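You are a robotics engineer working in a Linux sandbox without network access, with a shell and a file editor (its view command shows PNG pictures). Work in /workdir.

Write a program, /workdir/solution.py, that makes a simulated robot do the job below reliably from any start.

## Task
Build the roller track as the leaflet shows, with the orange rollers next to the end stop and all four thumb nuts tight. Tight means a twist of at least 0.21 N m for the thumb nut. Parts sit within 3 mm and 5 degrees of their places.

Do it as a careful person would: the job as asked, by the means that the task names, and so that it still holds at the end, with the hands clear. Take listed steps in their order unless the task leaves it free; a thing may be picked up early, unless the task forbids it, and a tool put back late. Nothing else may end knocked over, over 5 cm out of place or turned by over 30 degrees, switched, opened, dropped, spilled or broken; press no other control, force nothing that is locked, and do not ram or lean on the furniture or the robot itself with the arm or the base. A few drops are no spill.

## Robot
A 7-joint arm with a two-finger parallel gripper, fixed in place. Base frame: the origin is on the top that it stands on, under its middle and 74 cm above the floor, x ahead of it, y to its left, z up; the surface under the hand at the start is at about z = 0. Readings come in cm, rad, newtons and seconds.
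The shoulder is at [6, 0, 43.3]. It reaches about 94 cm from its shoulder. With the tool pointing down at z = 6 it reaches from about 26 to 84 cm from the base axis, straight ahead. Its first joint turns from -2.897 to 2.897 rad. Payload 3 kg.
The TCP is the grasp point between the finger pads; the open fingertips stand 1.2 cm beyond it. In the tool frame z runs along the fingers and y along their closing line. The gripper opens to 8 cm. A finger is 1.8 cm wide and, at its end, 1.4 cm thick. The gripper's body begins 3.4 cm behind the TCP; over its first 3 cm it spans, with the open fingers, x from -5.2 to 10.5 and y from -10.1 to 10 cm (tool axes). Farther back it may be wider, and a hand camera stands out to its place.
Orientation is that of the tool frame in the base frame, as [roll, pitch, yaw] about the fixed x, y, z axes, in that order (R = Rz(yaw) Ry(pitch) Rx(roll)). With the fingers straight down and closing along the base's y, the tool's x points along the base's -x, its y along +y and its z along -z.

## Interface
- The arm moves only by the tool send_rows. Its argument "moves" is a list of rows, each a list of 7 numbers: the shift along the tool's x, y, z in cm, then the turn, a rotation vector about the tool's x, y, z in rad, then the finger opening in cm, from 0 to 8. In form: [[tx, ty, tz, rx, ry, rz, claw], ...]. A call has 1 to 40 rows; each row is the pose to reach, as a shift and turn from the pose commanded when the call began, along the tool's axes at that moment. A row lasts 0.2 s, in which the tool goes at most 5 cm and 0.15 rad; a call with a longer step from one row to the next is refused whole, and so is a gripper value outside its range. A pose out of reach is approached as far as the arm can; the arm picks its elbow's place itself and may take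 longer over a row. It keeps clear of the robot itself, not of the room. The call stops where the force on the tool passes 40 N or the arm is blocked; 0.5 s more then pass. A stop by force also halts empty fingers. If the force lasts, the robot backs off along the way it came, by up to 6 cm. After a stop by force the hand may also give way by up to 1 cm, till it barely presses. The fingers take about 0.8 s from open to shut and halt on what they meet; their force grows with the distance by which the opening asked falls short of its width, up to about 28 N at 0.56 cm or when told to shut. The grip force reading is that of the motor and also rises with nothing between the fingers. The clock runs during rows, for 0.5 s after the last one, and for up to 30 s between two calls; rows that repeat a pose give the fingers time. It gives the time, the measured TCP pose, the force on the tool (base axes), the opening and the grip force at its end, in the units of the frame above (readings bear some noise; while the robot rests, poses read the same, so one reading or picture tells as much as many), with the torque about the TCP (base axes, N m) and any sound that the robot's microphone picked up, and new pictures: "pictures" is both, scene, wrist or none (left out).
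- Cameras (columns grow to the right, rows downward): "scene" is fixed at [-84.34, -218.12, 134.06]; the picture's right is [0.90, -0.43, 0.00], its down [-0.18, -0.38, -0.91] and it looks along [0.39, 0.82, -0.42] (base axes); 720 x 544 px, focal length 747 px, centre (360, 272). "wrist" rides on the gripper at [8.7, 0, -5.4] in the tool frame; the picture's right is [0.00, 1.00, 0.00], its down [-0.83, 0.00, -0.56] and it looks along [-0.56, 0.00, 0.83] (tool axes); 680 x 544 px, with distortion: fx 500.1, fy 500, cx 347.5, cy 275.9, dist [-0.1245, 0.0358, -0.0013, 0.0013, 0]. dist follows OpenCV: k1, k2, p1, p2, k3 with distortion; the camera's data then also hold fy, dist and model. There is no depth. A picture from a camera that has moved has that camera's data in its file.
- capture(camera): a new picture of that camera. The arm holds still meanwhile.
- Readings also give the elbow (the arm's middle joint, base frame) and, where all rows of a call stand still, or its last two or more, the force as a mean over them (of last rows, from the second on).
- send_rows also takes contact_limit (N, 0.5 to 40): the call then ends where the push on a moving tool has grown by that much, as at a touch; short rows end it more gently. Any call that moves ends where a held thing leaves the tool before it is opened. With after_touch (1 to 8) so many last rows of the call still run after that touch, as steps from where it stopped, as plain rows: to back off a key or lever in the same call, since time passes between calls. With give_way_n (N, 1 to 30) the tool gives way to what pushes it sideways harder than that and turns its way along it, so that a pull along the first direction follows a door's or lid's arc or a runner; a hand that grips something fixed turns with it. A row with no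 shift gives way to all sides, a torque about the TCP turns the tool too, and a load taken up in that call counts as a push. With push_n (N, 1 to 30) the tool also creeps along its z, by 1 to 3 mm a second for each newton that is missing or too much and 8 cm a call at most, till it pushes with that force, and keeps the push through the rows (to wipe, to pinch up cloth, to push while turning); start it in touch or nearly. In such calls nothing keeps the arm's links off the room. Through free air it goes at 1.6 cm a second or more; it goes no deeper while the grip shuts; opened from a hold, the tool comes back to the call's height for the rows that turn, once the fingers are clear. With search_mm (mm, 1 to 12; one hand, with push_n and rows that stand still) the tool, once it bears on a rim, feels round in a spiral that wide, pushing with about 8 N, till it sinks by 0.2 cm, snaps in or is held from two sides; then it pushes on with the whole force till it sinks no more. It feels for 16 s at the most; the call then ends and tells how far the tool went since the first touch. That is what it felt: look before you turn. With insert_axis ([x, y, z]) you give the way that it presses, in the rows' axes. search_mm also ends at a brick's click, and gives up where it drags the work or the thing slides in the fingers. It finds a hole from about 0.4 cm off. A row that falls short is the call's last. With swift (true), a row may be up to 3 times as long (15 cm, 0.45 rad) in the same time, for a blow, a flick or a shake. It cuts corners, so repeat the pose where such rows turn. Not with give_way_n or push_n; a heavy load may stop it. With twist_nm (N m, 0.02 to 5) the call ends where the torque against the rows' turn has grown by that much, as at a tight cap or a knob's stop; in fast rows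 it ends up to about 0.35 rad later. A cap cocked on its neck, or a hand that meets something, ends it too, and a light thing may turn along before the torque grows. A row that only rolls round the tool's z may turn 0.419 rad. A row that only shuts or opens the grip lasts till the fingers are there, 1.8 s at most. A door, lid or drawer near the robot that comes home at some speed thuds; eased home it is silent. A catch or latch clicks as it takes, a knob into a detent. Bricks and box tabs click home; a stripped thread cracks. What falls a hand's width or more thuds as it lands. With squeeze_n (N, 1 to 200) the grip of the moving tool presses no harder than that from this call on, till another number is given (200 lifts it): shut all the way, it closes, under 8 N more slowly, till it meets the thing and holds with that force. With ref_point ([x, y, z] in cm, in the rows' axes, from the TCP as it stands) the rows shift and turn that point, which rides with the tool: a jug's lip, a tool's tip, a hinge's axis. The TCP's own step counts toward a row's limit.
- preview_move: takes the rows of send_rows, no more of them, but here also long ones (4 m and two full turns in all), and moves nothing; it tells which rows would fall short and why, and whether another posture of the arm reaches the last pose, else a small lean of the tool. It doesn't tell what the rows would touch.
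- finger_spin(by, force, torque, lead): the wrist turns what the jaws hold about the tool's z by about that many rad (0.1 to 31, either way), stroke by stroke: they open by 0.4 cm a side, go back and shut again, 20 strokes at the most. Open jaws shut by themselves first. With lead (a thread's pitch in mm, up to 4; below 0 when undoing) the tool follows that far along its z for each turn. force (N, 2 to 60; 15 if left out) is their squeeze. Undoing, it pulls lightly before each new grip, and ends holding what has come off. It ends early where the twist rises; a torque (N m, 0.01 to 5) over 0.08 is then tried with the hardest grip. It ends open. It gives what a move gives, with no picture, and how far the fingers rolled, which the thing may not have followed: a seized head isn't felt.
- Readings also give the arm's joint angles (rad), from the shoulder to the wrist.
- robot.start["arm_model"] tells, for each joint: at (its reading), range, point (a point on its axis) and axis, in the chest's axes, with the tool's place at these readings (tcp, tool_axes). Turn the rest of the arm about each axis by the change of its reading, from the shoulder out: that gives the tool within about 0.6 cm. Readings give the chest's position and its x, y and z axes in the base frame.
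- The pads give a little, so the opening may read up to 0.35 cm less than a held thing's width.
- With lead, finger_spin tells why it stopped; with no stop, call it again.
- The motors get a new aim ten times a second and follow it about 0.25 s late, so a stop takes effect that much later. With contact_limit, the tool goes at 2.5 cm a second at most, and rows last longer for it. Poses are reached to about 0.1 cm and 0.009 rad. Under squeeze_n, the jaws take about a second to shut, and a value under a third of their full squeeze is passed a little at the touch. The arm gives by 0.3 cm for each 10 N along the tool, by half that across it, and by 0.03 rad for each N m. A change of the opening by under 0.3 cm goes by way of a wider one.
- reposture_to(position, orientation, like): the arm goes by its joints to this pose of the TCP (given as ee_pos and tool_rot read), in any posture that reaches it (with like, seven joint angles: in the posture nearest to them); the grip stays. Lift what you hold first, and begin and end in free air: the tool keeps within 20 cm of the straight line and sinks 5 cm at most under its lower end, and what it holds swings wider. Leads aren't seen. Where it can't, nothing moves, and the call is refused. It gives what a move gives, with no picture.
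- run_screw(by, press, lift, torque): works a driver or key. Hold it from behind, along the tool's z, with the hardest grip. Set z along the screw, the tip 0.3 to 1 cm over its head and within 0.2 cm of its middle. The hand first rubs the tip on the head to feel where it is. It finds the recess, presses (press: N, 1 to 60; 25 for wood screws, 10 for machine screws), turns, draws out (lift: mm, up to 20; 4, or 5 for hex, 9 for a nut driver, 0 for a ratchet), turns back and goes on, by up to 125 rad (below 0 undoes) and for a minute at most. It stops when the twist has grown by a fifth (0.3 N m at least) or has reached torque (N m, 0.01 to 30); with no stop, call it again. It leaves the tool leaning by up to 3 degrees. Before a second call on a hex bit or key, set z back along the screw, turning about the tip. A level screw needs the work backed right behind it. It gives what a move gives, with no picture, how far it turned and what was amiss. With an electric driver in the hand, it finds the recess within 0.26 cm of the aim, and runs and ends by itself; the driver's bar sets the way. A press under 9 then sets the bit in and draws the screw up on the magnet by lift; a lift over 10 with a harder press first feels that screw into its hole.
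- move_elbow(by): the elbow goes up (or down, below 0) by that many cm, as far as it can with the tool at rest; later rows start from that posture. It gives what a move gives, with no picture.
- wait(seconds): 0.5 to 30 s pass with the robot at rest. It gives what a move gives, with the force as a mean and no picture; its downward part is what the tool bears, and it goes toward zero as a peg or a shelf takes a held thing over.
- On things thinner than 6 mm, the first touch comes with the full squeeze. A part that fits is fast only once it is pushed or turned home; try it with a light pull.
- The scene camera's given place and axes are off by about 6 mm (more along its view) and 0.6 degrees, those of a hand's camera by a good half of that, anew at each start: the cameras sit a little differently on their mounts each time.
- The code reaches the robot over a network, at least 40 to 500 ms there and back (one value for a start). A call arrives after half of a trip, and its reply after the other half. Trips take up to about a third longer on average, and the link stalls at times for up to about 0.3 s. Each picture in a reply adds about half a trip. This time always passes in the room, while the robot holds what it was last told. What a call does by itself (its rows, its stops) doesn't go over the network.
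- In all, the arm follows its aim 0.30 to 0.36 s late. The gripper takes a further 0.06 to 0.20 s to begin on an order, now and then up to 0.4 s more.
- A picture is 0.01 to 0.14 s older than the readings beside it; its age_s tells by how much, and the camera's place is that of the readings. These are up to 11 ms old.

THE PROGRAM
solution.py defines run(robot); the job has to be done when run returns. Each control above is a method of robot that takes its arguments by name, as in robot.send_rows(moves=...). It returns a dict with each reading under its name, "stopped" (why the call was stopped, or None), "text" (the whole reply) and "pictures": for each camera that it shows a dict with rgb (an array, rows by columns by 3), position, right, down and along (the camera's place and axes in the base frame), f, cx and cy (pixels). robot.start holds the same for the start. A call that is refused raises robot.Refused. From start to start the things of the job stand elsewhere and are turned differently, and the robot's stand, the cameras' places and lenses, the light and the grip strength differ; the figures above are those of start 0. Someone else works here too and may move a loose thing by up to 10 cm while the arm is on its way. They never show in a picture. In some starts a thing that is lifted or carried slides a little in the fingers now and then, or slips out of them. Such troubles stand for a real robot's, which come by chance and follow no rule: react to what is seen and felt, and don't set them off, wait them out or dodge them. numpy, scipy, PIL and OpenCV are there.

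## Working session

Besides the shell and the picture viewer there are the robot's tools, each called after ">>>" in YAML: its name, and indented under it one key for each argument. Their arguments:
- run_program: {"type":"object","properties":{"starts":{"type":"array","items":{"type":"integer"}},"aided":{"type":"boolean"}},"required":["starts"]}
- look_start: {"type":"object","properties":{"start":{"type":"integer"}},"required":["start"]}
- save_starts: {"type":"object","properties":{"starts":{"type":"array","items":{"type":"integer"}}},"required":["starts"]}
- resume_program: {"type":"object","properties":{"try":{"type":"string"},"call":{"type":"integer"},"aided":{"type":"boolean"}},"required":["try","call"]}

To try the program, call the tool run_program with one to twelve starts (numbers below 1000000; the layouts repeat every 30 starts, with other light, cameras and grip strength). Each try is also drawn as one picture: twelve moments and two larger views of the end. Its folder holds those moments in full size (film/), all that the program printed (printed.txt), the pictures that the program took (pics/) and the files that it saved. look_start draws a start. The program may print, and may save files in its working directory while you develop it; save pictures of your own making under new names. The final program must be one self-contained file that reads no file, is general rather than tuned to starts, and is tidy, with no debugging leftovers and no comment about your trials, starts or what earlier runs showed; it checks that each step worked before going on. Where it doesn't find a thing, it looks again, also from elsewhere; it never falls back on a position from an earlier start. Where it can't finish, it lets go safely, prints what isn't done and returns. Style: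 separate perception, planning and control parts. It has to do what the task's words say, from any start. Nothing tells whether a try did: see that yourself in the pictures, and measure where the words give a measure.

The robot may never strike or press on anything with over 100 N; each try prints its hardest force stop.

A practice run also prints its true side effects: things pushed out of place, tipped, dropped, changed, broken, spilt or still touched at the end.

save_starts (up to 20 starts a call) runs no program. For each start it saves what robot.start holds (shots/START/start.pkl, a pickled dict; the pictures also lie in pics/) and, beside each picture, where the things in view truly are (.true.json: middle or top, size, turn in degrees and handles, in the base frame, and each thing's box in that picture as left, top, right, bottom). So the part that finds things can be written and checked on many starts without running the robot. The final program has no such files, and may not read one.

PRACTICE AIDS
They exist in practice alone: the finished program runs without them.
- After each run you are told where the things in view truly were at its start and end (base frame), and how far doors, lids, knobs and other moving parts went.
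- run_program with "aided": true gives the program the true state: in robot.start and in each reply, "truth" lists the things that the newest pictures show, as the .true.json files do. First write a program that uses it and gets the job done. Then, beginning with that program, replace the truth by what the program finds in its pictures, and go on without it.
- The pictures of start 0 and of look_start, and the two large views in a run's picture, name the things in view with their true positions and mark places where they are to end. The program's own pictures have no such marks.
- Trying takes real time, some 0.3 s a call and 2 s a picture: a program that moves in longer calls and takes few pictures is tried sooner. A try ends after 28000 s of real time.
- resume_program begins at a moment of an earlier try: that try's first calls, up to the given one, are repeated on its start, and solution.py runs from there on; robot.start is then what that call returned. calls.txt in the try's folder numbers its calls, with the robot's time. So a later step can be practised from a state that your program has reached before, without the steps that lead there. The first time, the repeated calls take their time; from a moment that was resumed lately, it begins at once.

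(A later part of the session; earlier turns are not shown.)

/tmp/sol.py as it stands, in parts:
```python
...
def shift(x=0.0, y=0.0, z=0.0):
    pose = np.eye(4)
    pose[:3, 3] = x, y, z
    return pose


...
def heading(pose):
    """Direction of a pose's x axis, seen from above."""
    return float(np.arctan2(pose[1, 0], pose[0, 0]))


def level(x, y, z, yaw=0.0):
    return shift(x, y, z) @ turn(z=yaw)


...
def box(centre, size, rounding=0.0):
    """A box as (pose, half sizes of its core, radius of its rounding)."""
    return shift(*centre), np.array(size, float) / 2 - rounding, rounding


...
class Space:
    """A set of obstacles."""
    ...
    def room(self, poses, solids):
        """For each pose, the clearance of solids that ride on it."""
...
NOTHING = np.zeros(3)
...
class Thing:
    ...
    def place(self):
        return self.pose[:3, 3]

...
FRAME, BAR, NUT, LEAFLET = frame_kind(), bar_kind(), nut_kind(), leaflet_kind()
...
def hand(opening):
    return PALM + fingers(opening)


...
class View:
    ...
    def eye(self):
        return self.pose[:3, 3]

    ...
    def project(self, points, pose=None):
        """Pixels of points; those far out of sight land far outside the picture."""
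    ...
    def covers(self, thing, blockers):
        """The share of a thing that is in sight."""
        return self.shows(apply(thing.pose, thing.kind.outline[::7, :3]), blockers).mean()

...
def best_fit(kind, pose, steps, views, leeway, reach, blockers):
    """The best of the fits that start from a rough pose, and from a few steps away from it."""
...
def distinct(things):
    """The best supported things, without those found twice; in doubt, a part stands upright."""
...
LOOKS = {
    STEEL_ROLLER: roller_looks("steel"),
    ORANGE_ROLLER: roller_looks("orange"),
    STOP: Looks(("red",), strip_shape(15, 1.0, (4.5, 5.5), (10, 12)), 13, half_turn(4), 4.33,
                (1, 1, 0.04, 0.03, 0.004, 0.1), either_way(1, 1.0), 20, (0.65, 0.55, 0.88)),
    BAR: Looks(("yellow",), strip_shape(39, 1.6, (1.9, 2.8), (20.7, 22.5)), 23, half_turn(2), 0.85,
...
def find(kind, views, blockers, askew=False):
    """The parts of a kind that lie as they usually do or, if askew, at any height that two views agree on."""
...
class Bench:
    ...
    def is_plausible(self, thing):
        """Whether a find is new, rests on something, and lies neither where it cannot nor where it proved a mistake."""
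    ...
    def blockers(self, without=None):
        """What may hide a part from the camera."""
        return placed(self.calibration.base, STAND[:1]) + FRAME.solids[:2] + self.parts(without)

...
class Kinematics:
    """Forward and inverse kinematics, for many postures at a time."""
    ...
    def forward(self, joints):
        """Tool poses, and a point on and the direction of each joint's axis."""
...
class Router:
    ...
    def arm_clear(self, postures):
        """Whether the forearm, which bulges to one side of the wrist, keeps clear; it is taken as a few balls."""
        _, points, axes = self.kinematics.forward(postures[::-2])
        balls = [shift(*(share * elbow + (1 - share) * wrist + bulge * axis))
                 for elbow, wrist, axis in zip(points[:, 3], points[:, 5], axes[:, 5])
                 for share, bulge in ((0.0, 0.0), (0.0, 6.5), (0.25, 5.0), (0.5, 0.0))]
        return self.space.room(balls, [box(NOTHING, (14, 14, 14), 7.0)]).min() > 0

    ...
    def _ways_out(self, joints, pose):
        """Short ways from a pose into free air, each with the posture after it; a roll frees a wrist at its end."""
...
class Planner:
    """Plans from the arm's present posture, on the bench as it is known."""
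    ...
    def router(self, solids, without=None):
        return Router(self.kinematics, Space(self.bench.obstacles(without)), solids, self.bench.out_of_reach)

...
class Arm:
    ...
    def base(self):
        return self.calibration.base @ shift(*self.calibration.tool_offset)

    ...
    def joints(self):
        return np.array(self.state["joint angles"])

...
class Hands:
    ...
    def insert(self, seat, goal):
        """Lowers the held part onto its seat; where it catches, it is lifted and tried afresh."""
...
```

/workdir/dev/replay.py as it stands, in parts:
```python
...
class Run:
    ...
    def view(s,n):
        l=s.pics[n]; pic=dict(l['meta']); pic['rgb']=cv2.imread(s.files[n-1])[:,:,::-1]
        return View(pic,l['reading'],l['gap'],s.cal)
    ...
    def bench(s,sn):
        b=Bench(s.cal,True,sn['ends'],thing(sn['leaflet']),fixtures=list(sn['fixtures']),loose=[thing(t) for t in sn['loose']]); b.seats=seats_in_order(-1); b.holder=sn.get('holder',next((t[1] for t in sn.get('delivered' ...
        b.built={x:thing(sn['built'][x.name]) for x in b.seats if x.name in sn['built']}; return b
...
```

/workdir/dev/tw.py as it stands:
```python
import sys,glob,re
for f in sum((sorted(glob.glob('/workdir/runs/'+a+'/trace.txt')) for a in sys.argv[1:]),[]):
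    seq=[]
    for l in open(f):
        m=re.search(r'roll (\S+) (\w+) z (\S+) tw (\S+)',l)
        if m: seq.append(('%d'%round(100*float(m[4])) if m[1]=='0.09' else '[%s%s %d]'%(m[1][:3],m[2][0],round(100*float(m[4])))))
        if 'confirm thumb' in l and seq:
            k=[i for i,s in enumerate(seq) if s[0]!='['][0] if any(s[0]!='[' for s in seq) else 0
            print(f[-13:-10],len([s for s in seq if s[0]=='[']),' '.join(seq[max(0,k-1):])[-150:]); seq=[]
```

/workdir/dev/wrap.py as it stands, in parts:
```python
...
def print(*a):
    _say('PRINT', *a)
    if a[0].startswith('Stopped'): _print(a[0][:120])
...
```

>>> run_program:
  starts: [303,305,307,310,311,312,313,315,316,317,318,319]

```text
start 303: the program ran to its end; ended at 1576 s after 772 calls; force stops 0; side effects: none; picture: runs/031_start303/film.png
truly, at the start (base frame, cm): steel roller middle [40.5, 34.7, 2.4], turned -90.0 degrees; steel roller middle [40.5, 25.9, 2.4], turned -90.0 degrees; steel roller middle [40.5, 21.4, 2.4], turned -90.0 degrees; steel roller middle [40.5, 17.1, 2.4], turned -90.0 degrees; steel roller middle [40.5, -39.3, 2.4], turned -90.0 degrees; steel roller middle [40.5, -48.1, 2.4], turned -90.0 degrees; steel roller middle [40.5, -52.5, 2.4], turned -90.0 degrees; brake roller middle [40.5, 30.2, 2.4], turned -90.0 degrees; brake roller middle [40.5, -43.8, 2.4], turned -90.0 degrees; red end stop middle [25.5, -44.6, 4.4], turned 0.0 degrees; yellow guide bar middle [17.2, -16.0, 0.9], turned -82.0 degrees; yellow guide bar middle [28.0, -8.7, 0.9], turned 89.0 degrees; thumb nut middle [20.1, 16.9, 0.8], turned 79.0 degrees; thumb nut middle [17.2, 11.3, 0.8], turned 65.0 degrees; thumb nut middle [28.0, 15.8, 0.8], turned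 81.0 degrees
truly, at the end (base frame, cm): steel roller middle [39.9, 3.3, 4.2], turned -90.0 degrees; steel roller middle [40.0, -5.9, 4.2], turned -90.0 degrees; steel roller middle [39.9, -15.1, 4.2], turned -90.0 degrees; steel roller middle [39.9, -10.5, 4.2], turned -90.0 degrees; steel roller middle [40.0, 7.9, 4.2], turned -90.0 degrees; steel roller middle [40.1, -19.7, 4.2], turned -90.0 degrees; steel roller middle [40.0, -1.3, 4.2], turned -90.0 degrees; brake roller middle [40.1, -24.3, 4.2], turned -90.0 degrees; brake roller middle [40.0, -29.0, 4.2], turned -90.0 degrees; red end stop middle [40.0, -32.3, 5.8], turned 90.0 degrees; yellow guide bar middle [48.7, -10.6, 5.9], turned -90.0 degrees; yellow guide bar middle [31.3, -10.5, 5.9], turned 90.0 degrees; thumb nut middle [48.7, 5.5, 7.6], turned 70.0 degrees; thumb nut middle [31.3, 5.5, 7.6], turned 44.0 degrees; thumb nut middle [31.3, -26.7, 7.6], turned -29.0 degrees; thumb nut middle [48.7, -26.7, 7.6], turned 32.0 degrees
built 16, t 1575, real 1698, cpu 81

start 305: the program ran to its end; ended at 1353 s after 687 calls; force stops 0; side effects: none; picture: runs/031_start305/film.png
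truly, at the start (base frame, cm): steel roller middle [40.5, 59.7, 2.4], turned -90.0 degrees; steel roller middle [40.5, 50.9, 2.4], turned -90.0 degrees; steel roller middle [40.5, 46.4, 2.4], turned -90.0 degrees; steel roller middle [40.5, 42.1, 2.4], turned -90.0 degrees; steel roller middle [40.5, -14.3, 2.4], turned -90.0 degrees; steel roller middle [40.5, -23.1, 2.4], turned -90.0 degrees; steel roller middle [40.5, -27.5, 2.4], turned -90.0 degrees; brake roller middle [40.5, 55.2, 2.4], turned -90.0 degrees; brake roller middle [40.5, -18.8, 2.4], turned -90.0 degrees; red end stop middle [25.5, -19.6, 4.4], turned 0.0 degrees; yellow guide bar middle [17.6, 24.2, 0.9], turned -85.0 degrees; yellow guide bar middle [25.3, 13.9, 0.9], turned -87.0 degrees; thumb nut middle [5.5, 37.9, 0.8], turned -150.0 degrees; track leaflet middle [61.7, 16.5, 13.3], turned -89.0 degrees
truly, at the end (base frame, cm): steel roller middle [40.0, 32.9, 4.2], turned -90.0 degrees; steel roller middle [40.0, 5.2, 4.2], turned -90.0 degrees; steel roller middle [40.1, 9.9, 4.2], turned -90.0 degrees; steel roller middle [40.0, 28.3, 4.2], turned -90.0 degrees; brake roller middle [40.0, -4.0, 4.2], turned -90.0 degrees; brake roller middle [40.1, 0.6, 4.2], turned -90.0 degrees; red end stop middle [40.0, -7.3, 5.8], turned 90.0 degrees; yellow guide bar middle [48.6, 14.3, 5.9], turned -90.0 degrees; yellow guide bar middle [31.3, 14.5, 5.9], turned -90.0 degrees; thumb nut middle [48.7, -1.7, 7.6], turned -99.0 degrees; thumb nut middle [31.3, 30.5, 7.6], turned 61.0 degrees; thumb nut middle [31.3, -1.7, 7.6], turned 158.0 degrees; track leaflet middle [63.8, 16.5, 13.3], turned -90.0 degrees
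Stopped, as no steel roller is to be seen. Not done: steel roller in notch 1, steel roller in notch 2, steel roller in n
built 0, t 1352, real 2882, cpu 802

start 307: the program ran to its end; ended at 1374 s after 774 calls; force stops 0; side effects: none; picture: runs/031_start307/film.png
truly, at the start (base frame, cm): steel roller middle [40.5, 34.7, 2.4], turned -90.0 degrees; steel roller middle [40.5, 25.9, 2.4], turned -90.0 degrees; steel roller middle [40.5, 21.4, 2.4], turned -90.0 degrees; steel roller middle [40.5, 17.1, 2.4], turned -90.0 degrees; steel roller middle [40.5, -39.3, 2.4], turned -90.0 degrees; steel roller middle [40.5, -48.1, 2.4], turned -90.0 degrees; steel roller middle [40.5, -52.5, 2.4], turned -90.0 degrees; brake roller middle [40.5, 30.2, 2.4], turned -90.0 degrees; brake roller middle [40.5, -43.8, 2.4], turned -90.0 degrees; red end stop middle [25.5, -44.6, 4.4], turned 0.0 degrees; yellow guide bar middle [17.7, -4.6, 0.9], turned -89.0 degrees; yellow guide bar middle [23.8, -14.2, 0.9], turned -87.0 degrees; thumb nut middle [19.8, 26.4, 0.8], turned 41.0 degrees; thumb nut middle [25.1, 26.7, 0.8], turned -176.0 degrees; thumb nut middle [37.3, 9.9, 0.8], turned -173.0 degrees; track leaflet middle [61.4, -8.7, 13.3], turned -92.0 degrees
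truly, at the end (base frame, cm): steel roller middle [40.1, 3.2, 4.2], turned -90.0 degrees; steel roller middle [40.0, -5.9, 4.2], turned -90.0 degrees; steel roller middle [39.9, -15.1, 4.2], turned -90.0 degrees; steel roller middle [40.1, -10.5, 4.2], turned -90.0 degrees; steel roller middle [40.1, 7.9, 4.2], turned -90.0 degrees; steel roller middle [40.0, -19.7, 4.2], turned -90.0 degrees; steel roller middle [40.0, -1.4, 4.2], turned -90.0 degrees; brake roller middle [40.0, -29.0, 4.2], turned -90.0 degrees; brake roller middle [40.0, -24.3, 4.2], turned -90.0 degrees; red end stop middle [40.0, -32.2, 5.8], turned 90.0 degrees; yellow guide bar middle [31.4, -10.6, 5.9], turned -90.0 degrees; yellow guide bar middle [48.6, -10.7, 5.9], turned -90.0 degrees; thumb nut middle [31.3, 5.5, 7.6], turned 2.0 degrees; thumb nut middle [31.3, -26.7, 7.6], turned 27.0 degrees; thumb nut middle [48.7, -26.7, 7.6], turned 135.0 degrees; thumb nut middle [48.7, 5.5, 7.6], turned 153.0 degrees
built 16, t 1373, real 1540, cpu 87

start 310: the program ran to its end; ended at 1663 s after 781 calls; force stops 0; side effects: none; picture: runs/031_start310/film.png
truly, at the start (base frame, cm): steel roller middle [40.5, 34.7, 2.4], turned -90.0 degrees; steel roller middle [40.5, 25.9, 2.4], turned -90.0 degrees; steel roller middle [40.5, 21.4, 2.4], turned -90.0 degrees; steel roller middle [40.5, 17.1, 2.4], turned -90.0 degrees; steel roller middle [40.5, -39.3, 2.4], turned -90.0 degrees; steel roller middle [40.5, -48.1, 2.4], turned -90.0 degrees; steel roller middle [40.5, -52.5, 2.4], turned -90.0 degrees; brake roller middle [40.5, 30.2, 2.4], turned -90.0 degrees; brake roller middle [40.5, -43.8, 2.4], turned -90.0 degrees; red end stop middle [25.5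, -44.6, 4.4], turned 0.0 degrees; yellow guide bar middle [18.4, -14.9, 0.9], turned -84.0 degrees; yellow guide bar middle [25.6, -13.3, 0.9], turned -88.0 degrees; thumb nut middle [27.0, 36.8, 0.8], turned 169.0 degrees; thumb nut middle [17.9, 18.8, 0.8], turned 60.0 degrees; thumb nut middle [35.8, 1.0, 0.8], turned -109.0 degrees; track leaflet middle [61.3, -12.9, 13.3], turned -91.0 degrees
truly, at the end (base frame, cm): steel roller middle [40.1, 7.8, 4.2], turned -90.0 degrees; steel roller middle [40.0, -5.9, 4.2], turned -90.0 degrees; steel roller middle [40.1, -10.5, 4.2], turned -90.0 degrees; steel roller middle [40.0, -15.1, 4.2], turned -90.0 degrees; steel roller middle [40.1, 3.3, 4.2], turned -90.0 degrees; steel roller middle [40.1, -19.7, 4.2], turned -90.0 degrees; steel roller middle [40.1, -1.4, 4.2], turned -90.0 degrees; brake roller middle [40.0, -24.3, 4.2], turned -90.0 degrees; brake roller middle [40.0, -29.0, 4.2], turned -90.0 degrees; red end stop middle [40.1, -32.3, 5.8], turned 90.0 degrees; yellow guide bar middle [48.8, -10.6, 5.9], turned -90.0 degrees; yellow guide bar middle [31.3, -10.5, 5.9], turned -90.0 degrees; thumb nut middle [48.7, 5.5, 7.6], turned -164.0 degrees; thumb nut middle [31.3, 5.5, 7.6], turned 81.0 degrees; thumb nut middle [31.3, -26.7, 7.6], turned 16.0 degrees; thumb nut middle [48.7, -26.7, 7.6], turned -152.0 degrees
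built 16, t 1662, real 1786, cpu 89

start 311: the program ran to its end; ended at 1593 s after 722 calls; force stops 0; side effects: none; picture: runs/031_start311/film.png
truly, at the start (base frame, cm): steel roller middle [40.5, 49.7, 2.4], turned -90.0 degrees; steel roller middle [40.5, 40.9, 2.4], turned -90.0 degrees; steel roller middle [40.5, 36.3, 2.4], turned -90.0 degrees; steel roller middle [40.5, 32.1, 2.4], turned -90.0 degrees; steel roller middle [40.5, -24.3, 2.4], turned -90.0 degrees; steel roller middle [40.5, -33.1, 2.4], turned -90.0 degrees; steel roller middle [40.5, -37.5, 2.4], turned -90.0 degrees; brake roller middle [40.5, 45.1, 2.4], turned -90.0 degrees; brake roller middle [40.5, -28.9, 2.4], turned -90.0 degrees; red end stop middle [25.5, -29.6, 4.4], turned 0.0 degrees; yellow guide bar middle [19.8, 9.7, 0.9], turned -87.0 degrees; yellow guide bar middle [27.0, 3.1, 0.9], turned -84.0 degrees; thumb nut middle [17.5, 48.0, 0.8], turned 63.0 degrees; thumb nut middle [27.8, 38.0, 0.8], turned 74.0 degrees; thumb nut middle [23.0, 33.5, 0.8], turned 88.0 degrees; track leaflet middle [61.6, 4.4, 13.3], turned -89.0 degrees
truly, at the end (base frame, cm): steel roller middle [40.0, 18.3, 4.2], turned -90.0 degrees; steel roller middle [40.0, 9.1, 4.2], turned -90.0 degrees; steel roller middle [40.1, -0.1, 4.2], turned -90.0 degrees; steel roller middle [40.0, 4.5, 4.2], turned -90.0 degrees; steel roller middle [40.0, 22.9, 4.2], turned -90.0 degrees; steel roller middle [40.1, -4.7, 4.2], turned -90.0 degrees; steel roller middle [40.0, 13.7, 4.2], turned -90.0 degrees; brake roller middle [40.1, -14.0, 4.2], turned -90.0 degrees; brake roller middle [40.1, -9.4, 4.2], turned -90.0 degrees; red end stop middle [39.9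, -17.3, 5.8], turned 90.0 degrees; yellow guide bar middle [48.7, 4.4, 5.9], turned -90.0 degrees; yellow guide bar middle [31.3, 4.3, 5.9], turned 90.0 degrees; thumb nut middle [31.3, -11.7, 7.6], turned 18.0 degrees; thumb nut middle [31.3, 20.5, 7.6], turned -136.0 degrees; thumb nut middle [48.7, -11.7, 7.6], turned 52.0 degrees; track leaflet middle [63.8, 4.4, 13.3], turned -90.0 degrees
Stopped, as no steel roller is to be seen. Not done: steel roller in notch 1, steel roller in notch 2, steel roller in n
built 0, t 1592, real 2875, cpu 694

start 312: the program ran to its end; ended at 1332 s after 722 calls; force stops 0; side effects: none; picture: runs/031_start312/film.png
truly, at the start (base frame, cm): steel roller middle [70.8, 13.5, 2.4], turned -135.0 degrees; steel roller middle [64.6, 7.3, 2.4], turned -135.0 degrees; steel roller middle [61.4, 4.1, 2.4], turned -135.0 degrees; steel roller middle [58.4, 1.1, 2.4], turned -135.0 degrees; steel roller middle [18.5, -38.8, 2.4], turned -135.0 degrees; steel roller middle [12.3, -45.0, 2.4], turned -135.0 degrees; steel roller middle [9.2, -48.1, 2.4], turned -135.0 degrees; brake roller middle [67.6, 10.3, 2.4], turned -135.0 degrees; brake roller middle [15.3, -42.0, 2.4], turned -135.0 degrees; red end stop middle [4.2, -31.9, 4.4], turned -45.0 degrees; yellow guide bar middle [17.6, -5.8, 0.9], turned -138.0 degrees; yellow guide bar middle [26.1, -5.8, 0.9], turned -134.0 degrees; thumb nut middle [51.6, 31.9, 0.8], turned -46.0 degrees; thumb nut middle [57.1, 16.9, 0.8], turned 26.0 degrees; thumb nut middle [49.4, 11.8, 0.8], turned 16.0 degrees; thumb nut middle [41.5, 2.3, 0.8], turned 20.0 degrees
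truly, at the end (base frame, cm): steel roller middle [51.6, -5.1, 4.2], turned -135.0 degrees; steel roller middle [35.2, -21.3, 4.2], turned -135.0 degrees; steel roller middle [48.2, -8.3, 4.2], turned -135.0 degrees; steel roller middle [31.9, -24.5, 4.2], turned -135.0 degrees; steel roller middle [44.9, -11.5, 4.2], turned -135.0 degrees; brake roller middle [25.4, -31.1, 4.2], turned -135.0 degrees; brake roller middle [28.7, -27.8, 4.2], turned -135.0 degrees; red end stop middle [23.1, -33.4, 5.8], turned -135.0 degrees; yellow guide bar middle [32.3, -12.0, 5.9], turned -135.0 degrees; yellow guide bar middle [44.6, -24.3, 5.9], turned -135.0 degrees; thumb nut middle [33.2, -35.6, 7.6], turned 39.0 degrees; thumb nut middle [20.9, -23.3, 7.6], turned -34.0 degrees; track leaflet middle [50.6, -39.6, 13.3], turned -135.0 degrees
Stopped, as no steel roller is to be seen. Not done: steel roller in notch 1, steel roller in notch 2, steel roller in n
built 0, t 1332, real 2789, cpu 761

start 313: the program ran to its end; ended at 1588 s after 748 calls; force stops 0; side effects: none; picture: runs/031_start313/film.png
truly, at the start (base frame, cm): steel roller middle [40.5, 59.7, 2.4], turned -90.0 degrees; steel roller middle [40.5, 50.9, 2.4], turned -90.0 degrees; steel roller middle [40.5, 46.4, 2.4], turned -90.0 degrees; steel roller middle [40.5, 42.1, 2.4], turned -90.0 degrees; steel roller middle [40.5, -14.3, 2.4], turned -90.0 degrees; steel roller middle [40.5, -23.1, 2.4], turned -90.0 degrees; steel roller middle [40.5, -27.5, 2.4], turned -90.0 degrees; brake roller middle [40.5, 55.2, 2.4], turned -90.0 degrees; brake roller middle [40.5, -18.8, 2.4], turned -90.0 degrees; yellow guide bar middle [17.6, 18.6, 0.9], turned -93.0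 degrees; yellow guide bar middle [26.4, 11.7, 0.9], turned -83.0 degrees; thumb nut middle [27.5, 61.0, 0.8], turned 139.0 degrees; thumb nut middle [17.6, 43.5, 0.8], turned 74.0 degrees; thumb nut middle [35.2, 34.4, 0.8], turned -91.0 degrees; thumb nut middle [25.3, 38.9, 0.8], turned -179.0 degrees
truly, at the end (base frame, cm): steel roller middle [40.0, 32.8, 4.2], turned -90.0 degrees; steel roller middle [40.0, 19.1, 4.2], turned -90.0 degrees; steel roller middle [40.0, 9.9, 4.2], turned -90.0 degrees; steel roller middle [40.0, 14.5, 4.2], turned -90.0 degrees; steel roller middle [39.9, 28.3, 4.2], turned -90.0 degrees; steel roller middle [39.9, 5.2, 4.2], turned -90.0 degrees; steel roller middle [40.0, 23.7, 4.2], turned -90.0 degrees; brake roller middle [40.0, 0.7, 4.2], turned -90.0 degrees; brake roller middle [40.0, -4.0, 4.2], turned -90.0 degrees; red end stop middle [39.9, -7.3, 5.8], turned 90.0 degrees; yellow guide bar middle [48.7, 14.4, 5.9], turned -90.0 degrees; thumb nut middle [48.7, -1.7, 7.6], turned 105.0 degrees; thumb nut middle [48.7, 30.5, 7.6], turned 33.0 degrees
Stopped, as no thumb nut is to be seen. Not done: thumb nut on the right near stud.
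built 15, t 1587, real 2874, cpu 731

start 315: the program ran to its end; ended at 2045 s after 998 calls; force stops 2, the hardest at 40 N; side effects: none; picture: runs/031_start315/film.png
truly, at the start (base frame, cm): steel roller middle [40.5, 44.7, 2.4], turned -90.0 degrees; steel roller middle [40.5, 35.9, 2.4], turned -90.0 degrees; steel roller middle [40.5, 31.4, 2.4], turned -90.0 degrees; steel roller middle [40.5, 27.1, 2.4], turned -90.0 degrees; steel roller middle [40.5, -29.3, 2.4], turned -90.0 degrees; steel roller middle [40.5, -38.1, 2.4], turned -90.0 degrees; steel roller middle [40.5, -42.5, 2.4], turned -90.0 degrees; brake roller middle [40.5, 40.2, 2.4], turned -90.0 degrees; brake roller middle [40.5, -33.8, 2.4], turned -90.0 degrees; red end stop middle [25.5, -34.6, 4.4], turned 0.0 degrees; yellow guide bar middle [16.0, 6.4, 0.9], turned -86.0 degrees; yellow guide bar middle [24.2, -0.5, 0.9], turned -85.0 degrees; thumb nut middle [14.4, 42.4, 0.8], turned 134.0 degrees; track leaflet middle [60.7, -0.4, 13.3], turned -91.0 degrees
truly, at the end (base frame, cm): steel roller middle [40.0, 13.3, 4.2], turned -90.0 degrees; steel roller middle [39.9, 4.1, 4.2], turned -90.0 degrees; steel roller middle [40.1, -0.5, 4.2], turned -90.0 degrees; steel roller middle [40.0, -5.1, 4.2], turned -90.0 degrees; steel roller middle [40.0, 17.9, 4.2], turned -90.0 degrees; steel roller middle [40.0, -9.7, 4.2], turned -90.0 degrees; steel roller middle [40.1, 8.7, 4.2], turned -90.0 degrees; brake roller middle [40.0, -14.3, 4.2], turned -90.0 degrees; brake roller middle [39.9, -18.9, 4.2], turned -90.0 degrees; red end stop middle [39.9, -22.3, 5.8], turned 90.0 degrees; yellow guide bar middle [31.3, -0.7, 5.9], turned -90.0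 degrees; yellow guide bar middle [48.8, -0.5, 5.9], turned -90.0 degrees; thumb nut middle [48.7, 15.5, 7.6], turned 65.0 degrees; thumb nut middle [48.7, -16.7, 7.6], turned 82.0 degrees; thumb nut middle [31.3, -16.7, 7.6], turned 48.0 degrees; thumb nut middle [31.3, 15.5, 7.6], turned 43.0 degrees
built 16, t 2044, real 2115, cpu 103

start 316: the program ran to its end; ended at 2175 s after 978 calls; force stops 0; side effects: none; picture: runs/031_start316/film.png
truly, at the start (base frame, cm): steel roller middle [77.9, 20.6, 2.4], turned -135.0 degrees; steel roller middle [71.7, 14.4, 2.4], turned -135.0 degrees; steel roller middle [68.5, 11.2, 2.4], turned -135.0 degrees; steel roller middle [65.5, 8.2, 2.4], turned -135.0 degrees; steel roller middle [25.6, -31.7, 2.4], turned -135.0 degrees; steel roller middle [19.3, -37.9, 2.4], turned -135.0 degrees; steel roller middle [16.2, -41.0, 2.4], turned -135.0 degrees; brake roller middle [74.7, 17.4, 2.4], turned -135.0 degrees; brake roller middle [22.4, -34.9, 2.4], turned -135.0 degrees; red end stop middle [11.2, -24.8, 4.4], turned -45.0 degrees; yellow guide bar middle [29.1, 6.7, 0.9], turned -123.0 degrees; yellow guide bar middle [38.6, -0.4, 0.9], turned -132.0 degrees; thumb nut middle [80.0, 26.5, 0.8], turned 102.0 degrees; thumb nut middle [59.6, 31.9, 0.8], turned 18.0 degrees; thumb nut middle [59.1, 22.5, 0.8], turned -138.0 degrees; thumb nut middle [48.9, 20.4, 0.8], turned 55.0 degrees
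truly, at the end (base frame, cm): steel roller middle [58.6, 2.0, 4.2], turned -135.0 degrees; steel roller middle [39.0, -17.5, 4.2], turned 45.0 degrees; steel roller middle [45.5, -11.1, 4.2], turned -135.0 degrees; steel roller middle [42.2, -14.2, 4.2], turned -135.0 degrees; steel roller middle [55.2, -1.2, 4.2], turned -135.0 degrees; steel roller middle [48.8, -7.7, 4.2], turned -135.0 degrees; steel roller middle [52.0, -4.5, 4.2], turned -135.0 degrees; brake roller middle [35.9, -20.8, 4.2], turned -135.0 degrees; brake roller middle [32.5, -24.0, 4.2], turned -135.0 degrees; red end stop middle [30.2, -26.5, 5.8], turned 45.0 degrees; yellow guide bar middle [51.7, -17.1, 5.9], turned -135.0 degrees; yellow guide bar middle [39.4, -4.8, 5.9], turned -135.0 degrees; thumb nut middle [28.0, -16.3, 7.6], turned 63.0 degrees; thumb nut middle [50.8, 6.5, 7.6], turned -22.0 degrees; thumb nut middle [40.3, -28.6, 7.6], turned -175.0 degrees; thumb nut middle [63.1, -5.8, 7.6], turned 78.0 degrees
built 16, t 2174, real 2230, cpu 257

start 317: the program ran to its end; ended at 1906 s after 1005 calls; force stops 0; side effects: none; picture: runs/031_start317/film.png
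truly, at the start (base frame, cm): steel roller middle [40.5, 44.7, 2.4], turned -90.0 degrees; steel roller middle [40.5, 35.9, 2.4], turned -90.0 degrees; steel roller middle [40.5, 31.4, 2.4], turned -90.0 degrees; steel roller middle [40.5, 27.1, 2.4], turned -90.0 degrees; steel roller middle [40.5, -29.3, 2.4], turned -90.0 degrees; steel roller middle [40.5, -38.1, 2.4], turned -90.0 degrees; steel roller middle [40.5, -42.5, 2.4], turned -90.0 degrees; brake roller middle [40.5, 40.2, 2.4], turned -90.0 degrees; brake roller middle [40.5, -33.8, 2.4], turned -90.0 degrees; red end stop middle [25.5, -34.6, 4.4], turned 0.0 degrees; yellow guide bar middle [15.8, -4.5, 0.9], turned -91.0 degrees; yellow guide bar middle [21.7, -3.3, 0.9], turned -93.0 degrees; thumb nut middle [22.8, 54.0, 0.8], turned 105.0 degrees; thumb nut middle [22.7, 36.9, 0.8], turned 15.0 degrees; thumb nut middle [28.4, 29.7, 0.8], turned 97.0 degrees
truly, at the end (base frame, cm): steel roller middle [40.0, 17.9, 4.2], turned -90.0 degrees; steel roller middle [40.1, 4.0, 4.2], turned -90.0 degrees; steel roller middle [40.0, -0.5, 4.2], turned -90.0 degrees; steel roller middle [40.0, -5.2, 4.2], turned -90.0 degrees; steel roller middle [40.1, 13.3, 4.2], turned -90.0 degrees; steel roller middle [40.0, -9.7, 4.2], turned -90.0 degrees; steel roller middle [40.0, 8.6, 4.2], turned -90.0 degrees; brake roller middle [40.0, -14.3, 4.2], turned -90.0 degrees; brake roller middle [40.0, -19.0, 4.2], turned -90.0 degrees; red end stop middle [40.0, -22.2, 5.8], turned 90.0 degrees; yellow guide bar middle [48.7, -0.6, 5.9], turned -90.0 degrees; yellow guide bar middle [31.3, -0.6, 5.9], turned -90.0 degrees; thumb nut middle [31.3, 15.5, 7.6], turned 89.0 degrees; thumb nut middle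 [31.3, -16.7, 7.6], turned 124.0 degrees; thumb nut middle [48.7, 15.5, 7.6], turned 79.0 degrees; thumb nut middle [48.7, -16.7, 7.6], turned 42.0 degrees
built 16, t 1906, real 2090, cpu 168

start 318: the program ran to its end; ended at 1235 s after 687 calls; force stops 0; side effects: none; picture: runs/031_start318/film.png
truly, at the start (base frame, cm): steel roller middle [77.9, 20.6, 2.4], turned -135.0 degrees; steel roller middle [71.7, 14.4, 2.4], turned -135.0 degrees; steel roller middle [68.5, 11.2, 2.4], turned -135.0 degrees; steel roller middle [65.5, 8.2, 2.4], turned -135.0 degrees; steel roller middle [25.6, -31.7, 2.4], turned -135.0 degrees; steel roller middle [19.3, -37.9, 2.4], turned -135.0 degrees; steel roller middle [16.2, -41.0, 2.4], turned -135.0 degrees; brake roller middle [74.7, 17.4, 2.4], turned -135.0 degrees; brake roller middle [22.4, -34.9, 2.4], turned -135.0 degrees; red end stop middle [11.2, -24.8, 4.4], turned -45.0 degrees; yellow guide bar middle [29.4, 6.7, 0.9], turned -145.0 degrees; yellow guide bar middle [35.5, 0.3, 0.9], turned -133.0 degrees; thumb nut middle [68.2, 29.7, 0.8], turned 9.0 degrees; thumb nut middle [55.9, 27.7, 0.8], turned 26.0 degrees; thumb nut middle [61.4, 21.2, 0.8], turned 146.0 degrees; thumb nut middle [51.7, 17.3, 0.8], turned -29.0 degrees
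truly, at the end (base frame, cm): steel roller middle [58.6, 2.0, 4.2], turned -135.0 degrees; steel roller middle [39.0, -17.5, 4.2], turned -135.0 degrees; steel roller middle [45.5, -11.0, 4.2], turned -135.0 degrees; steel roller middle [42.4, -14.3, 4.2], turned -135.0 degrees; steel roller middle [55.4, -1.3, 4.2], turned -135.0 degrees; steel roller middle [48.8, -7.8, 4.2], turned -135.0 degrees; steel roller middle [52.0, -4.5, 4.2], turned -135.0 degrees; brake roller middle [35.9, -20.8, 4.2], turned -135.0 degrees; red end stop middle [30.2, -26.4, 5.8], turned -135.0 degrees; yellow guide bar middle [39.4, -4.8, 5.9], turned -135.0 degrees; yellow guide bar middle [51.6, -17.1, 5.9], turned -135.0 degrees; thumb nut middle [40.3, -28.6, 7.6], turned -45.0 degrees; thumb nut middle [63.1, -5.8, 7.6], turned -21.0 degrees; thumb nut middle [28.0, -16.3, 7.6], turned 91.0 degrees; thumb nut middle [50.8, 6.5, 7.6], turned -46.0 degrees; track leaflet middle [61.0, -29.3, 13.3], turned -135.0 degrees
built 16, t 1235, real 1451, cpu 61

start 319: the program ran to its end; ended at 1493 s after 810 calls; force stops 0; side effects: none; picture: runs/031_start319/film.png
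truly, at the start (base frame, cm): steel roller middle [40.5, 59.7, 2.4], turned -90.0 degrees; steel roller middle [40.5, 50.9, 2.4], turned -90.0 degrees; steel roller middle [40.5, 46.4, 2.4], turned -90.0 degrees; steel roller middle [40.5, 42.1, 2.4], turned -90.0 degrees; steel roller middle [40.5, -14.3, 2.4], turned -90.0 degrees; steel roller middle [40.5, -23.1, 2.4], turned -90.0 degrees; steel roller middle [40.5, -27.5, 2.4], turned -90.0 degrees; brake roller middle [40.5, 55.2, 2.4], turned -90.0 degrees; brake roller middle [40.5, -18.8, 2.4], turned -90.0 degrees; red end stop middle [25.5, -19.6, 4.4], turned 0.0 degrees; yellow guide bar middle [17.6, 12.6, 0.9], turned -87.0 degrees; yellow guide bar middle [27.8, 12.7, 0.9], turned -89.0 degrees; thumb nut middle [19.5, 53.0, 0.8], turned -53.0 degrees; thumb nut middle [17.3, 44.8, 0.8], turned 90.0 degrees; thumb nut middle [13.5, 39.0, 0.8], turned 0.0 degrees; thumb nut middle [38.7, 29.6, 0.9], turned 37.0 degrees
truly, at the end (base frame, cm): steel roller middle [40.0, 32.8, 4.2], turned -90.0 degrees; steel roller middle [39.9, 19.1, 4.2], turned -90.0 degrees; steel roller middle [40.0, 14.5, 4.2], turned -90.0 degrees; steel roller middle [40.1, 9.9, 4.2], turned -90.0 degrees; steel roller middle [40.0, 23.6, 4.2], turned 90.0 degrees; steel roller middle [40.0, 5.2, 4.2], turned -90.0 degrees; steel roller middle [40.0, 28.3, 4.2], turned -90.0 degrees; brake roller middle [39.9, -4.0, 4.2], turned -90.0 degrees; brake roller middle [40.0, 0.7, 4.2], turned -90.0 degrees; red end stop middle [40.1, -7.3, 5.8], turned 90.0 degrees; yellow guide bar middle [48.7, 14.4, 5.9], turned -90.0 degrees; yellow guide bar middle [31.3, 14.4, 5.9], turned -90.0 degrees; thumb nut middle [31.3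, -1.7, 7.6], turned -95.0 degrees; thumb nut middle [48.7, -1.7, 7.6], turned 59.0 degrees; thumb nut middle [48.7, 30.5, 7.6], turned -39.0 degrees; thumb nut middle [31.3, 30.5, 7.6], turned 40.0 degrees
built 16, t 1493, real 1957, cpu 341
```

```bash
cd /workdir; for k in 305 311 312 313; do echo == $k; grep -v "does not sit\|roll 0.09" runs/031_start$k/trace.txt | grep -B7 -A3 -m1 "INSPECT \['steel\|confirm steel roller in notch 1 False\|Trouble with the thumb nut on the right near" | sed 's/-0\.0\b/0/g; s/\b0\.0\b/0/g; s/, /,/g; s/  */ /g' | cut -c1-150; done; grep -h "PRINT Trouble" runs/031*/trace.txt | sed 's/.*: //' | sort | uniq -c
```

```text
== 305
[1258 c639] roll 5.10 False z 8.26 tw 0.03 F [0.3,0.2,0.4] q7 1.82
[1276 c647] roll 5.40 False z 8.30 tw 0.04 F [-2.1,-0.4,-0.1] q7 1.80
[1291 c653] roll 5.40 False z 8.21 tw 0.01 F [0.4,0.1,1.2] q7 1.79
[1306 c659] roll 5.40 False z 8.23 tw 0.06 F [0.1,0.7,1.2] q7 1.80
[1322 c665] roll 5.40 True z 8.30 tw -0.24 F [1.5,0.4,-0.4] q7 1.61
[1349 c684] let go at [-8.62,-16.01,7.7]
[1352 c687] confirm thumb nut on the right near stud True p99 [([0,0,0,0,-0.02,0],1.0)] 
[1352 c687] confirm steel roller in notch 1 False p99 [([0,0,0,0,0,0],0),([0,0,0,0,0,0],0),([0,0,0,0,0,0],0)] 
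[1352 c687] confirm steel roller in notch 2 False p99 [([0,0,0,0,0,0],0),([0,0,0,0,0,0],0),([0,0,0,0,0,0],0)] 
[1352 c687] confirm steel roller in notch 3 False p99 [([0,0,0,0,0,0],0),([0,0,0,0,0,0],0),([0,0,0,0,0,0],0)] 
[1352 c687] confirm steel roller in notch 4 False p99 [([0,0,0,0,0,0],0),([0,0,0,0,0,0],0),([0,0,0,0,0,0],0)] 
== 311
[1471 c664] roll 4.80 False z 8.31 tw 0.06 F [-1.2,-3.3,-0.9] q7 1.72
[1487 c670] roll 5.10 False z 8.30 tw -0.02 F [-2.1,-0.7,-0.3] q7 1.71
[1508 c679] roll 5.10 False z 8.21 tw -0.01 F [0.1,1.1,-1.9] q7 1.70
[1528 c687] roll 5.40 False z 8.25 tw -0.01 F [3.5,1.3,-0.6] q7 1.69
[1545 c694] roll 5.40 True z 8.29 tw -0.21 F [1.6,0.7,0.7] q7 -0.76
[1587 c719] let go at [-8.75,-16.06,7.75]
[1592 c722] confirm thumb nut on the right near stud True p105 [([0.02,0.02,0.02,0,-0.01,0],1.0)] 
[1592 c722] confirm steel roller in notch 1 False p105 [([0,0,0,0,0,0],0),([0,0,0,0,0,0],0),([0,0,0,0,0,0],0)] 
[1592 c722] confirm steel roller in notch 2 False p105 [([0,0,0,0,0,0],0),([0,0,0,0,0,0],0),([0,0,0,0,0,0],0)] 
[1592 c722] confirm steel roller in notch 3 False p105 [([0,0,0,0,0,0],0),([0,0,0,0,0,0],0),([0,0,0,0,0,0],0)] 
[1592 c722] confirm steel roller in notch 4 False p105 [([0,0,0,0,0,0],0),([0,0,0,0,0,0],0),([0,0,0,0,0,0],0)] 
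== 312
[1239 c669] roll 5.40 False z 8.30 tw 0.03 F [2.5,-4.9,0.1] q7 1.47
[1254 c675] roll 5.40 False z 8.22 tw -0.01 F [-0.6,-0.3,-0.7] q7 1.46
[1269 c681] roll 5.40 False z 8.26 tw -0.01 F [0.3,0.3,0.7] q7 1.46
[1285 c688] roll 5.40 False z 8.27 tw -0.01 F [-1.2,3.3,-0.2] q7 1.46
[1298 c694] roll 5.40 True z 8.33 tw -0.06 F [-0.1,1.5,0.8] q7 -1.03
[1328 c719] let go at [-8.72,-16.14,7.8]
[1332 c722] confirm thumb nut on the right near stud True p106 [([0.02,0.01,0,0,-0.01,0],1.0)] 
[1332 c722] confirm steel roller in notch 1 False p106 [([0,0,0,0,0,0],0),([0,0,0,0,0,0],0),([0,0,0,0,0,0],0)] 
[1332 c722] confirm steel roller in notch 2 False p106 [([0,0,0,0,0,0],0),([0,0,0,0,0,0],0),([0,0,0,0,0,0],0)] 
[1332 c722] confirm steel roller in notch 3 False p106 [([0,0,0,0,0,0],0),([0,0,0,0,0,0],0),([0,0,0,0,0,0],0)] 
[1332 c722] confirm steel roller in notch 4 False p106 [([0,0,0,0,0,0],0),([0,0,0,0,0,0],0),([0,0,0,0,0,0],0)] 
== 313
[1235 c598] roll 5.40 True z 8.27 tw -0.26 F [-0.6,-0.1,1.4] q7 -0.64
[1256 c613] let go at [-8.72,16.07,7.71]
[1260 c616] confirm thumb nut on the left near stud True p104 [([0.07,0.05,0.03,0.01,-0.02,0],0.9)] 
[1260 c616] ADVANCE thumb nut on the right near stud
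[1260 c616] drag edge nu [-5.46,-39.81,2.52] y-1.75 s0.78 tilt [0.04,0] [-5.43,-39.69,5.07] [3.0,0,0]
[1272 c622] again False p105 d [0,0,0,0,0] s0.22 
[1272 c622] !! drag Lost the thumb nut is not where it was
[1272 c622] PRINT Trouble with the thumb nut on the right near stud: the thumb nut is not where it was.
[1272 c622] let go at [-5.32,-39.33,12.32]
[1276 c624] search ['thumb nut'] [-5.46,-39.81,2.52]
[1330 c641] steer -s- [0.3,0.7,0.8,1.3,0,1.6,1.1] [1.1,0.3,0,1.8,0.5,1.4,0.9]
      1 the arm does not reach a pose.
      1 the end stop does not go onto its seat.
      1 the guide bar slipped out of the fingers.
      1 the steel roller is not where it was.
      5 the steel roller slipped out of the fingers.
      2 the thumb nut has moved.
      4 the thumb nut is not where it was.
      2 the thumb nut slipped out of the fingers.
```

```bash
cd /workdir; cat > /tmp/a.py <<'E'
import sys; sys.path.insert(0,'/workdir/dev')
from stuck import *
for k in (305,311,312):
    R=Run('031_start%d'%k)
    sn=R.snaps[-1]; adv=[x for x in R.snaps if x['tag']=='advance'][-1]; b=R.bench(adv); b.loose=[]
    K=Kinematics(R.start); K.base=R.base; P=Planner(K,b,sn['joints'],sn['aim'])
    r=P.router(hand(8.0)); print(k,sn['joints'].round(2),sn['aim'][:3,3],round(heading(sn['aim']),2),R.base[:3,3],'room',r.space.room([P.pose],r.solids),'arm',r.arm_clear(P.joints[None]))
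    _,pts,ax=K.forward(P.joints[None]); e,w,a=pts[0,3],pts[0,5],ax[0,5]
    print(' ',r.space.room([shift(*(s*e+(1-s)*w+g*a)) for s,g in ((0,0),(0,6.5),(.25,5),(.5,0))],[box(NOTHING,(14,14,14),7.)]),w,a)
    print(' ',len(list(r._ways_out(P.joints,P.pose))))
E
python /tmp/a.py; grep -h "roll 0.09" runs/031_start305/trace.txt | tail -19 | sed 's/.*tw \(\S*\).*/\1/' | tr '\n' ' '; python dev/tw.py '031*' | cut -c1-110 | awk 'NR%3==0'
```

```text
305 [-0.4   0.13  0.01  3.01 -1.14  0.   -3.05] [ -8.68 -16.11  14.33] 0.66 [-40.01 -14.4   -0.2 ] room [3.] arm False
  [ 2.69 -2.42 -2.97  3.  ] [-15.08 -22.11  34.99] [-0.69  0.73  0.  ]
  0
311 [-0.94  0.15  0.24  2.98 -0.94  0.04 -2.8 ] [ -8.66 -16.11  14.36] -0.1 [-40.    -4.37  -0.13] room [3.] arm False
  [ 3.   -0.79 -1.92  3.  ] [-17.21 -18.25  35.07] [-0.23  0.97  0.  ]
  0
312 [-1.51  0.14  0.23  2.98 -0.95  0.04 -3.32] [ -8.68 -16.21  14.38] 0.64 [-39.98 -14.4   -0.16] room [3.] arm False
  [ 3.   -1.63 -2.59  3.  ] [-16.5  -20.18  35.06] [-0.44  0.9   0.  ]
  0
0.15 0.23 0.27 0.42 0.50 0.26 0.33 0.38 0.34 0.27 0.21 0.19 0.09 0.00 0.05 0.40 0.07 0.51 0.40 303 8 [5.4T -21] 16 20 11 0 -4 8 32 37 45
305 7 [5.4T -19] 13 -2 -9 23 34 41 38 40 45
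307 7 [5.4T -18] 9 3 18 12 30 37 45
307 7 [5.4T -1] 33 32 47 34
310 7 [5.4T -26] 31 34 35 25 20 10 1 11 40 42
311 7 [5.4T -14] 11 -9 22 16 19 37 40 42
312 7 [5.4T 1] 28 29 45 39
312 7 [5.4T -6] 36 28 43 25 38 28 17 17 12 8 -5 39 36 33 20 17 17 11 7 0
313 7 [5.4T -26] 27 33 28 16 17 -4 -3 0 45 38
315 8 [5.4T -33] 23 11 4 -6 32 25 43 52
316 7 [5.4T -10] 13 15 17 37 37 50
317 7 [5.4T -22] 13 5 -6 13 34 38 38 43
317 14 [2.7T -26] 14 9 -8 4 31 32 46 44
318 7 [5.4T -22] 17 39 49
319 7 [5.4T -20] -11 21 26 33 48
```

```bash
cd /workdir; grep -n "survey \|search\|add \|PRINT\|!!\|take thumb\|drag" runs/031_start313/trace.txt | grep -v "add steel\|add orange" | sed 's/-0\.0\b/0/g; s/\b0\.0\b/0/g; s/, /,/g; s/  */ /g' | cut -c1-170 | head -50
```

```text
15:[ 80 c38] add end sto [-14.49,-34.0,4.33] y-1.57 s0.93 
16:[ 80 c38] add guide b [-22.41,4.23,0.84] y1.52 s0.97 
17:[ 80 c38] add guide b [-13.56,-2.76,0.89] y-1.45 s0.97 
18:[ 80 c38] add thumb n [-22.34,29.09,0.76] y0.00 s0.96 
19:[ 80 c38] add thumb n [-12.51,46.59,0.75] y0.00 s0.95 
20:[ 80 c38] add thumb n [-14.69,24.5,0.76] y0.00 s0.91 
21:[ 80 c38] search ['thumb nut'] ()
22:[ 162 c52] add edge nu [-5.46,-39.81,2.52] y-1.75 s0.78 tilt [0.04,0] 
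23:[ 162 c52] survey ['steel r [0.51,31.94,2.36] y-0.00 s0.82','steel r [0.51,27.68,2.36] y-0.00 s0.81','steel r [0.51,-28.76,2.34] y0.00 s0.78','steel r [0.5,36.46,2.33]
154:[ 567 c280] add end sto [0,-21.7,5.75] y0.00 s1.00 
173:[ 640 c318] add guide b [8.7,0,5.9] y1.57 s1.00 
177:[ 643 c321] drag guide b [-13.56,-2.76,0.89] y-1.45 s0.97 [-13.56,-2.76,2.99] [-4.5,3.0,0]
183:[ 669 c334] search ['guide bar'] [-18.03,0.19,0.89]
185:[ 688 c345] add guide b [-17.99,0.15,0.9] y-1.44 s1.00 
196:[ 730 c366] add guide b [-8.7,0,5.9] y-1.57 s1.00 
200:[ 734 c369] take thumb n [-22.34,29.09,0.76] y0.00 s0.96 grip [0,0,-0.7,0,0,-1.57] 5.0 -> thumb nut on the left far stud
211:[ 779 c390] add thumb n [8.7,16.1,7.6] y1.57 s1.00 
230:[ 908 c452] take thumb n [-12.51,46.59,0.75] y0.00 s0.95 grip [0,0,-0.7,0,0,-0.52] 5.0 -> thumb nut on the right far stud
239:[ 951 c472] add thumb n [8.7,-16.1,7.6] y0.52 s1.00 
256:[1082 c531] take thumb n [-14.69,24.5,0.76] y0.00 s0.91 grip [0,0,-0.7,0,0,0] 5.0 -> thumb nut on the left near stud
266:[1118 c550] add thumb n [-8.7,16.1,7.6] y0.00 s1.00 
287:[1260 c616] drag edge nu [-5.46,-39.81,2.52] y-1.75 s0.78 tilt [0.04,0] [-5.43,-39.69,5.07] [3.0,0,0]
289:[1272 c622] !! drag Lost the thumb nut is not where it was
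290:[1272 c622] PRINT Trouble with the thumb nut on the right near stud: the thumb nut is not where it was.
292:[1276 c624] search ['thumb nut'] [-5.46,-39.81,2.52]
296:[1432 c688] search ['thumb nut'] ()
301:[1587 c748] PRINT Stopped,as no thumb nut is to be seen. Not done: thumb nut on the right near stud.
```

```bash
cd /workdir; cat > /tmp/a.py <<'E'
import sys; sys.path.insert(0,'/workdir/dev')
from stuck import *
R=Run('031_start313'); sv=[x for x in R.snaps if x['tag']=='survey'][0]; print(sv['pics']); b=R.bench(sv); b.loose=b.loose[:-1]
t=Thing(NUT,level(-4.8,20.0,.75)); ims=[]; V=[]
for n in range(1,sv['pics']+1):
    v=R.view(n); c=v.covers(t,b.blockers()); V.append(v)
    if c>0.1:
        f=best_fit(NUT,t.pose,[],[v],LOOKS[NUT].leeway,8,b.blockers()); print(n,round(c,2),f.place,round(f.support,2),v.eye.round(0))
        p=v.project(t.place[None])[0].astype(int); im=cv2.copyMakeBorder(np.clip(v.rgb[:,:,::-1]*2,0,255).astype(np.uint8),70,70,70,70,0)[p[1]:p[1]+140,p[0]:p[0]+140]; ims.append(cv2.resize(im,None,fx=1.5,fy=1.5))
cv2.imwrite('/tmp/m.png',np.hstack(ims[:7]))
print(b.is_plausible(t), Space(FRAME.solids+b.fixtures).room([t.pose],NUT.solids))
for name,vs in (('first',V[:sv['pics']-7]),('second',V[sv['pics']-7:sv['pics']-1])):
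    print(name,[(f.place.round(1),round(f.support,2)) for f in distinct(find(NUT,vs,b.blockers()))])
E
python /tmp/a.py
```

```text
24
1 1.0 [-4.75 20.    0.75] 0.83 [ -2. -14.  60.]
4 1.0 [-4.72 19.98  0.75] 0.76 [-6.  0. 46.]
5 1.0 [-4.77 20.01  0.75] 0.61 [-6. 21. 46.]
6 1.0 [-4.75 19.94  0.75] 0.65 [-6. 42. 46.]
8 1.0 [-4.83 20.02  0.75] 0.74 [-2.  0. 47.]
9 1.0 [-4.8  19.97  0.75] 0.69 [ 0. 27. 20.]
10 1.0 [-4.77 20.    0.75] 0.81 [-9. 18. 20.]
11 1.0 [-4.8  20.    0.75] 0.79 [-0.  9. 20.]
12 1.0 [-4.82 20.03  0.75] 0.81 [ 9. 18. 20.]
17 1.0 [-4.83 20.05  0.75] 0.74 [-2.  0. 47.]
20 1.0 [-4.74 20.03  0.75] 0.75 [-6.  0. 51.]
21 1.0 [-4.82 20.02  0.75] 0.76 [-6. 21. 51.]
22 1.0 [-4.78 19.97  0.75] 0.67 [-6. 42. 51.]
False [-0.38]
first [(array([-4.8, 20. ,  0.8]), 0.77)]
second [(array([-14.5, -27.4,   0.7]), 0.8), (array([-4.8, 20. ,  0.8]), 0.71)]
```

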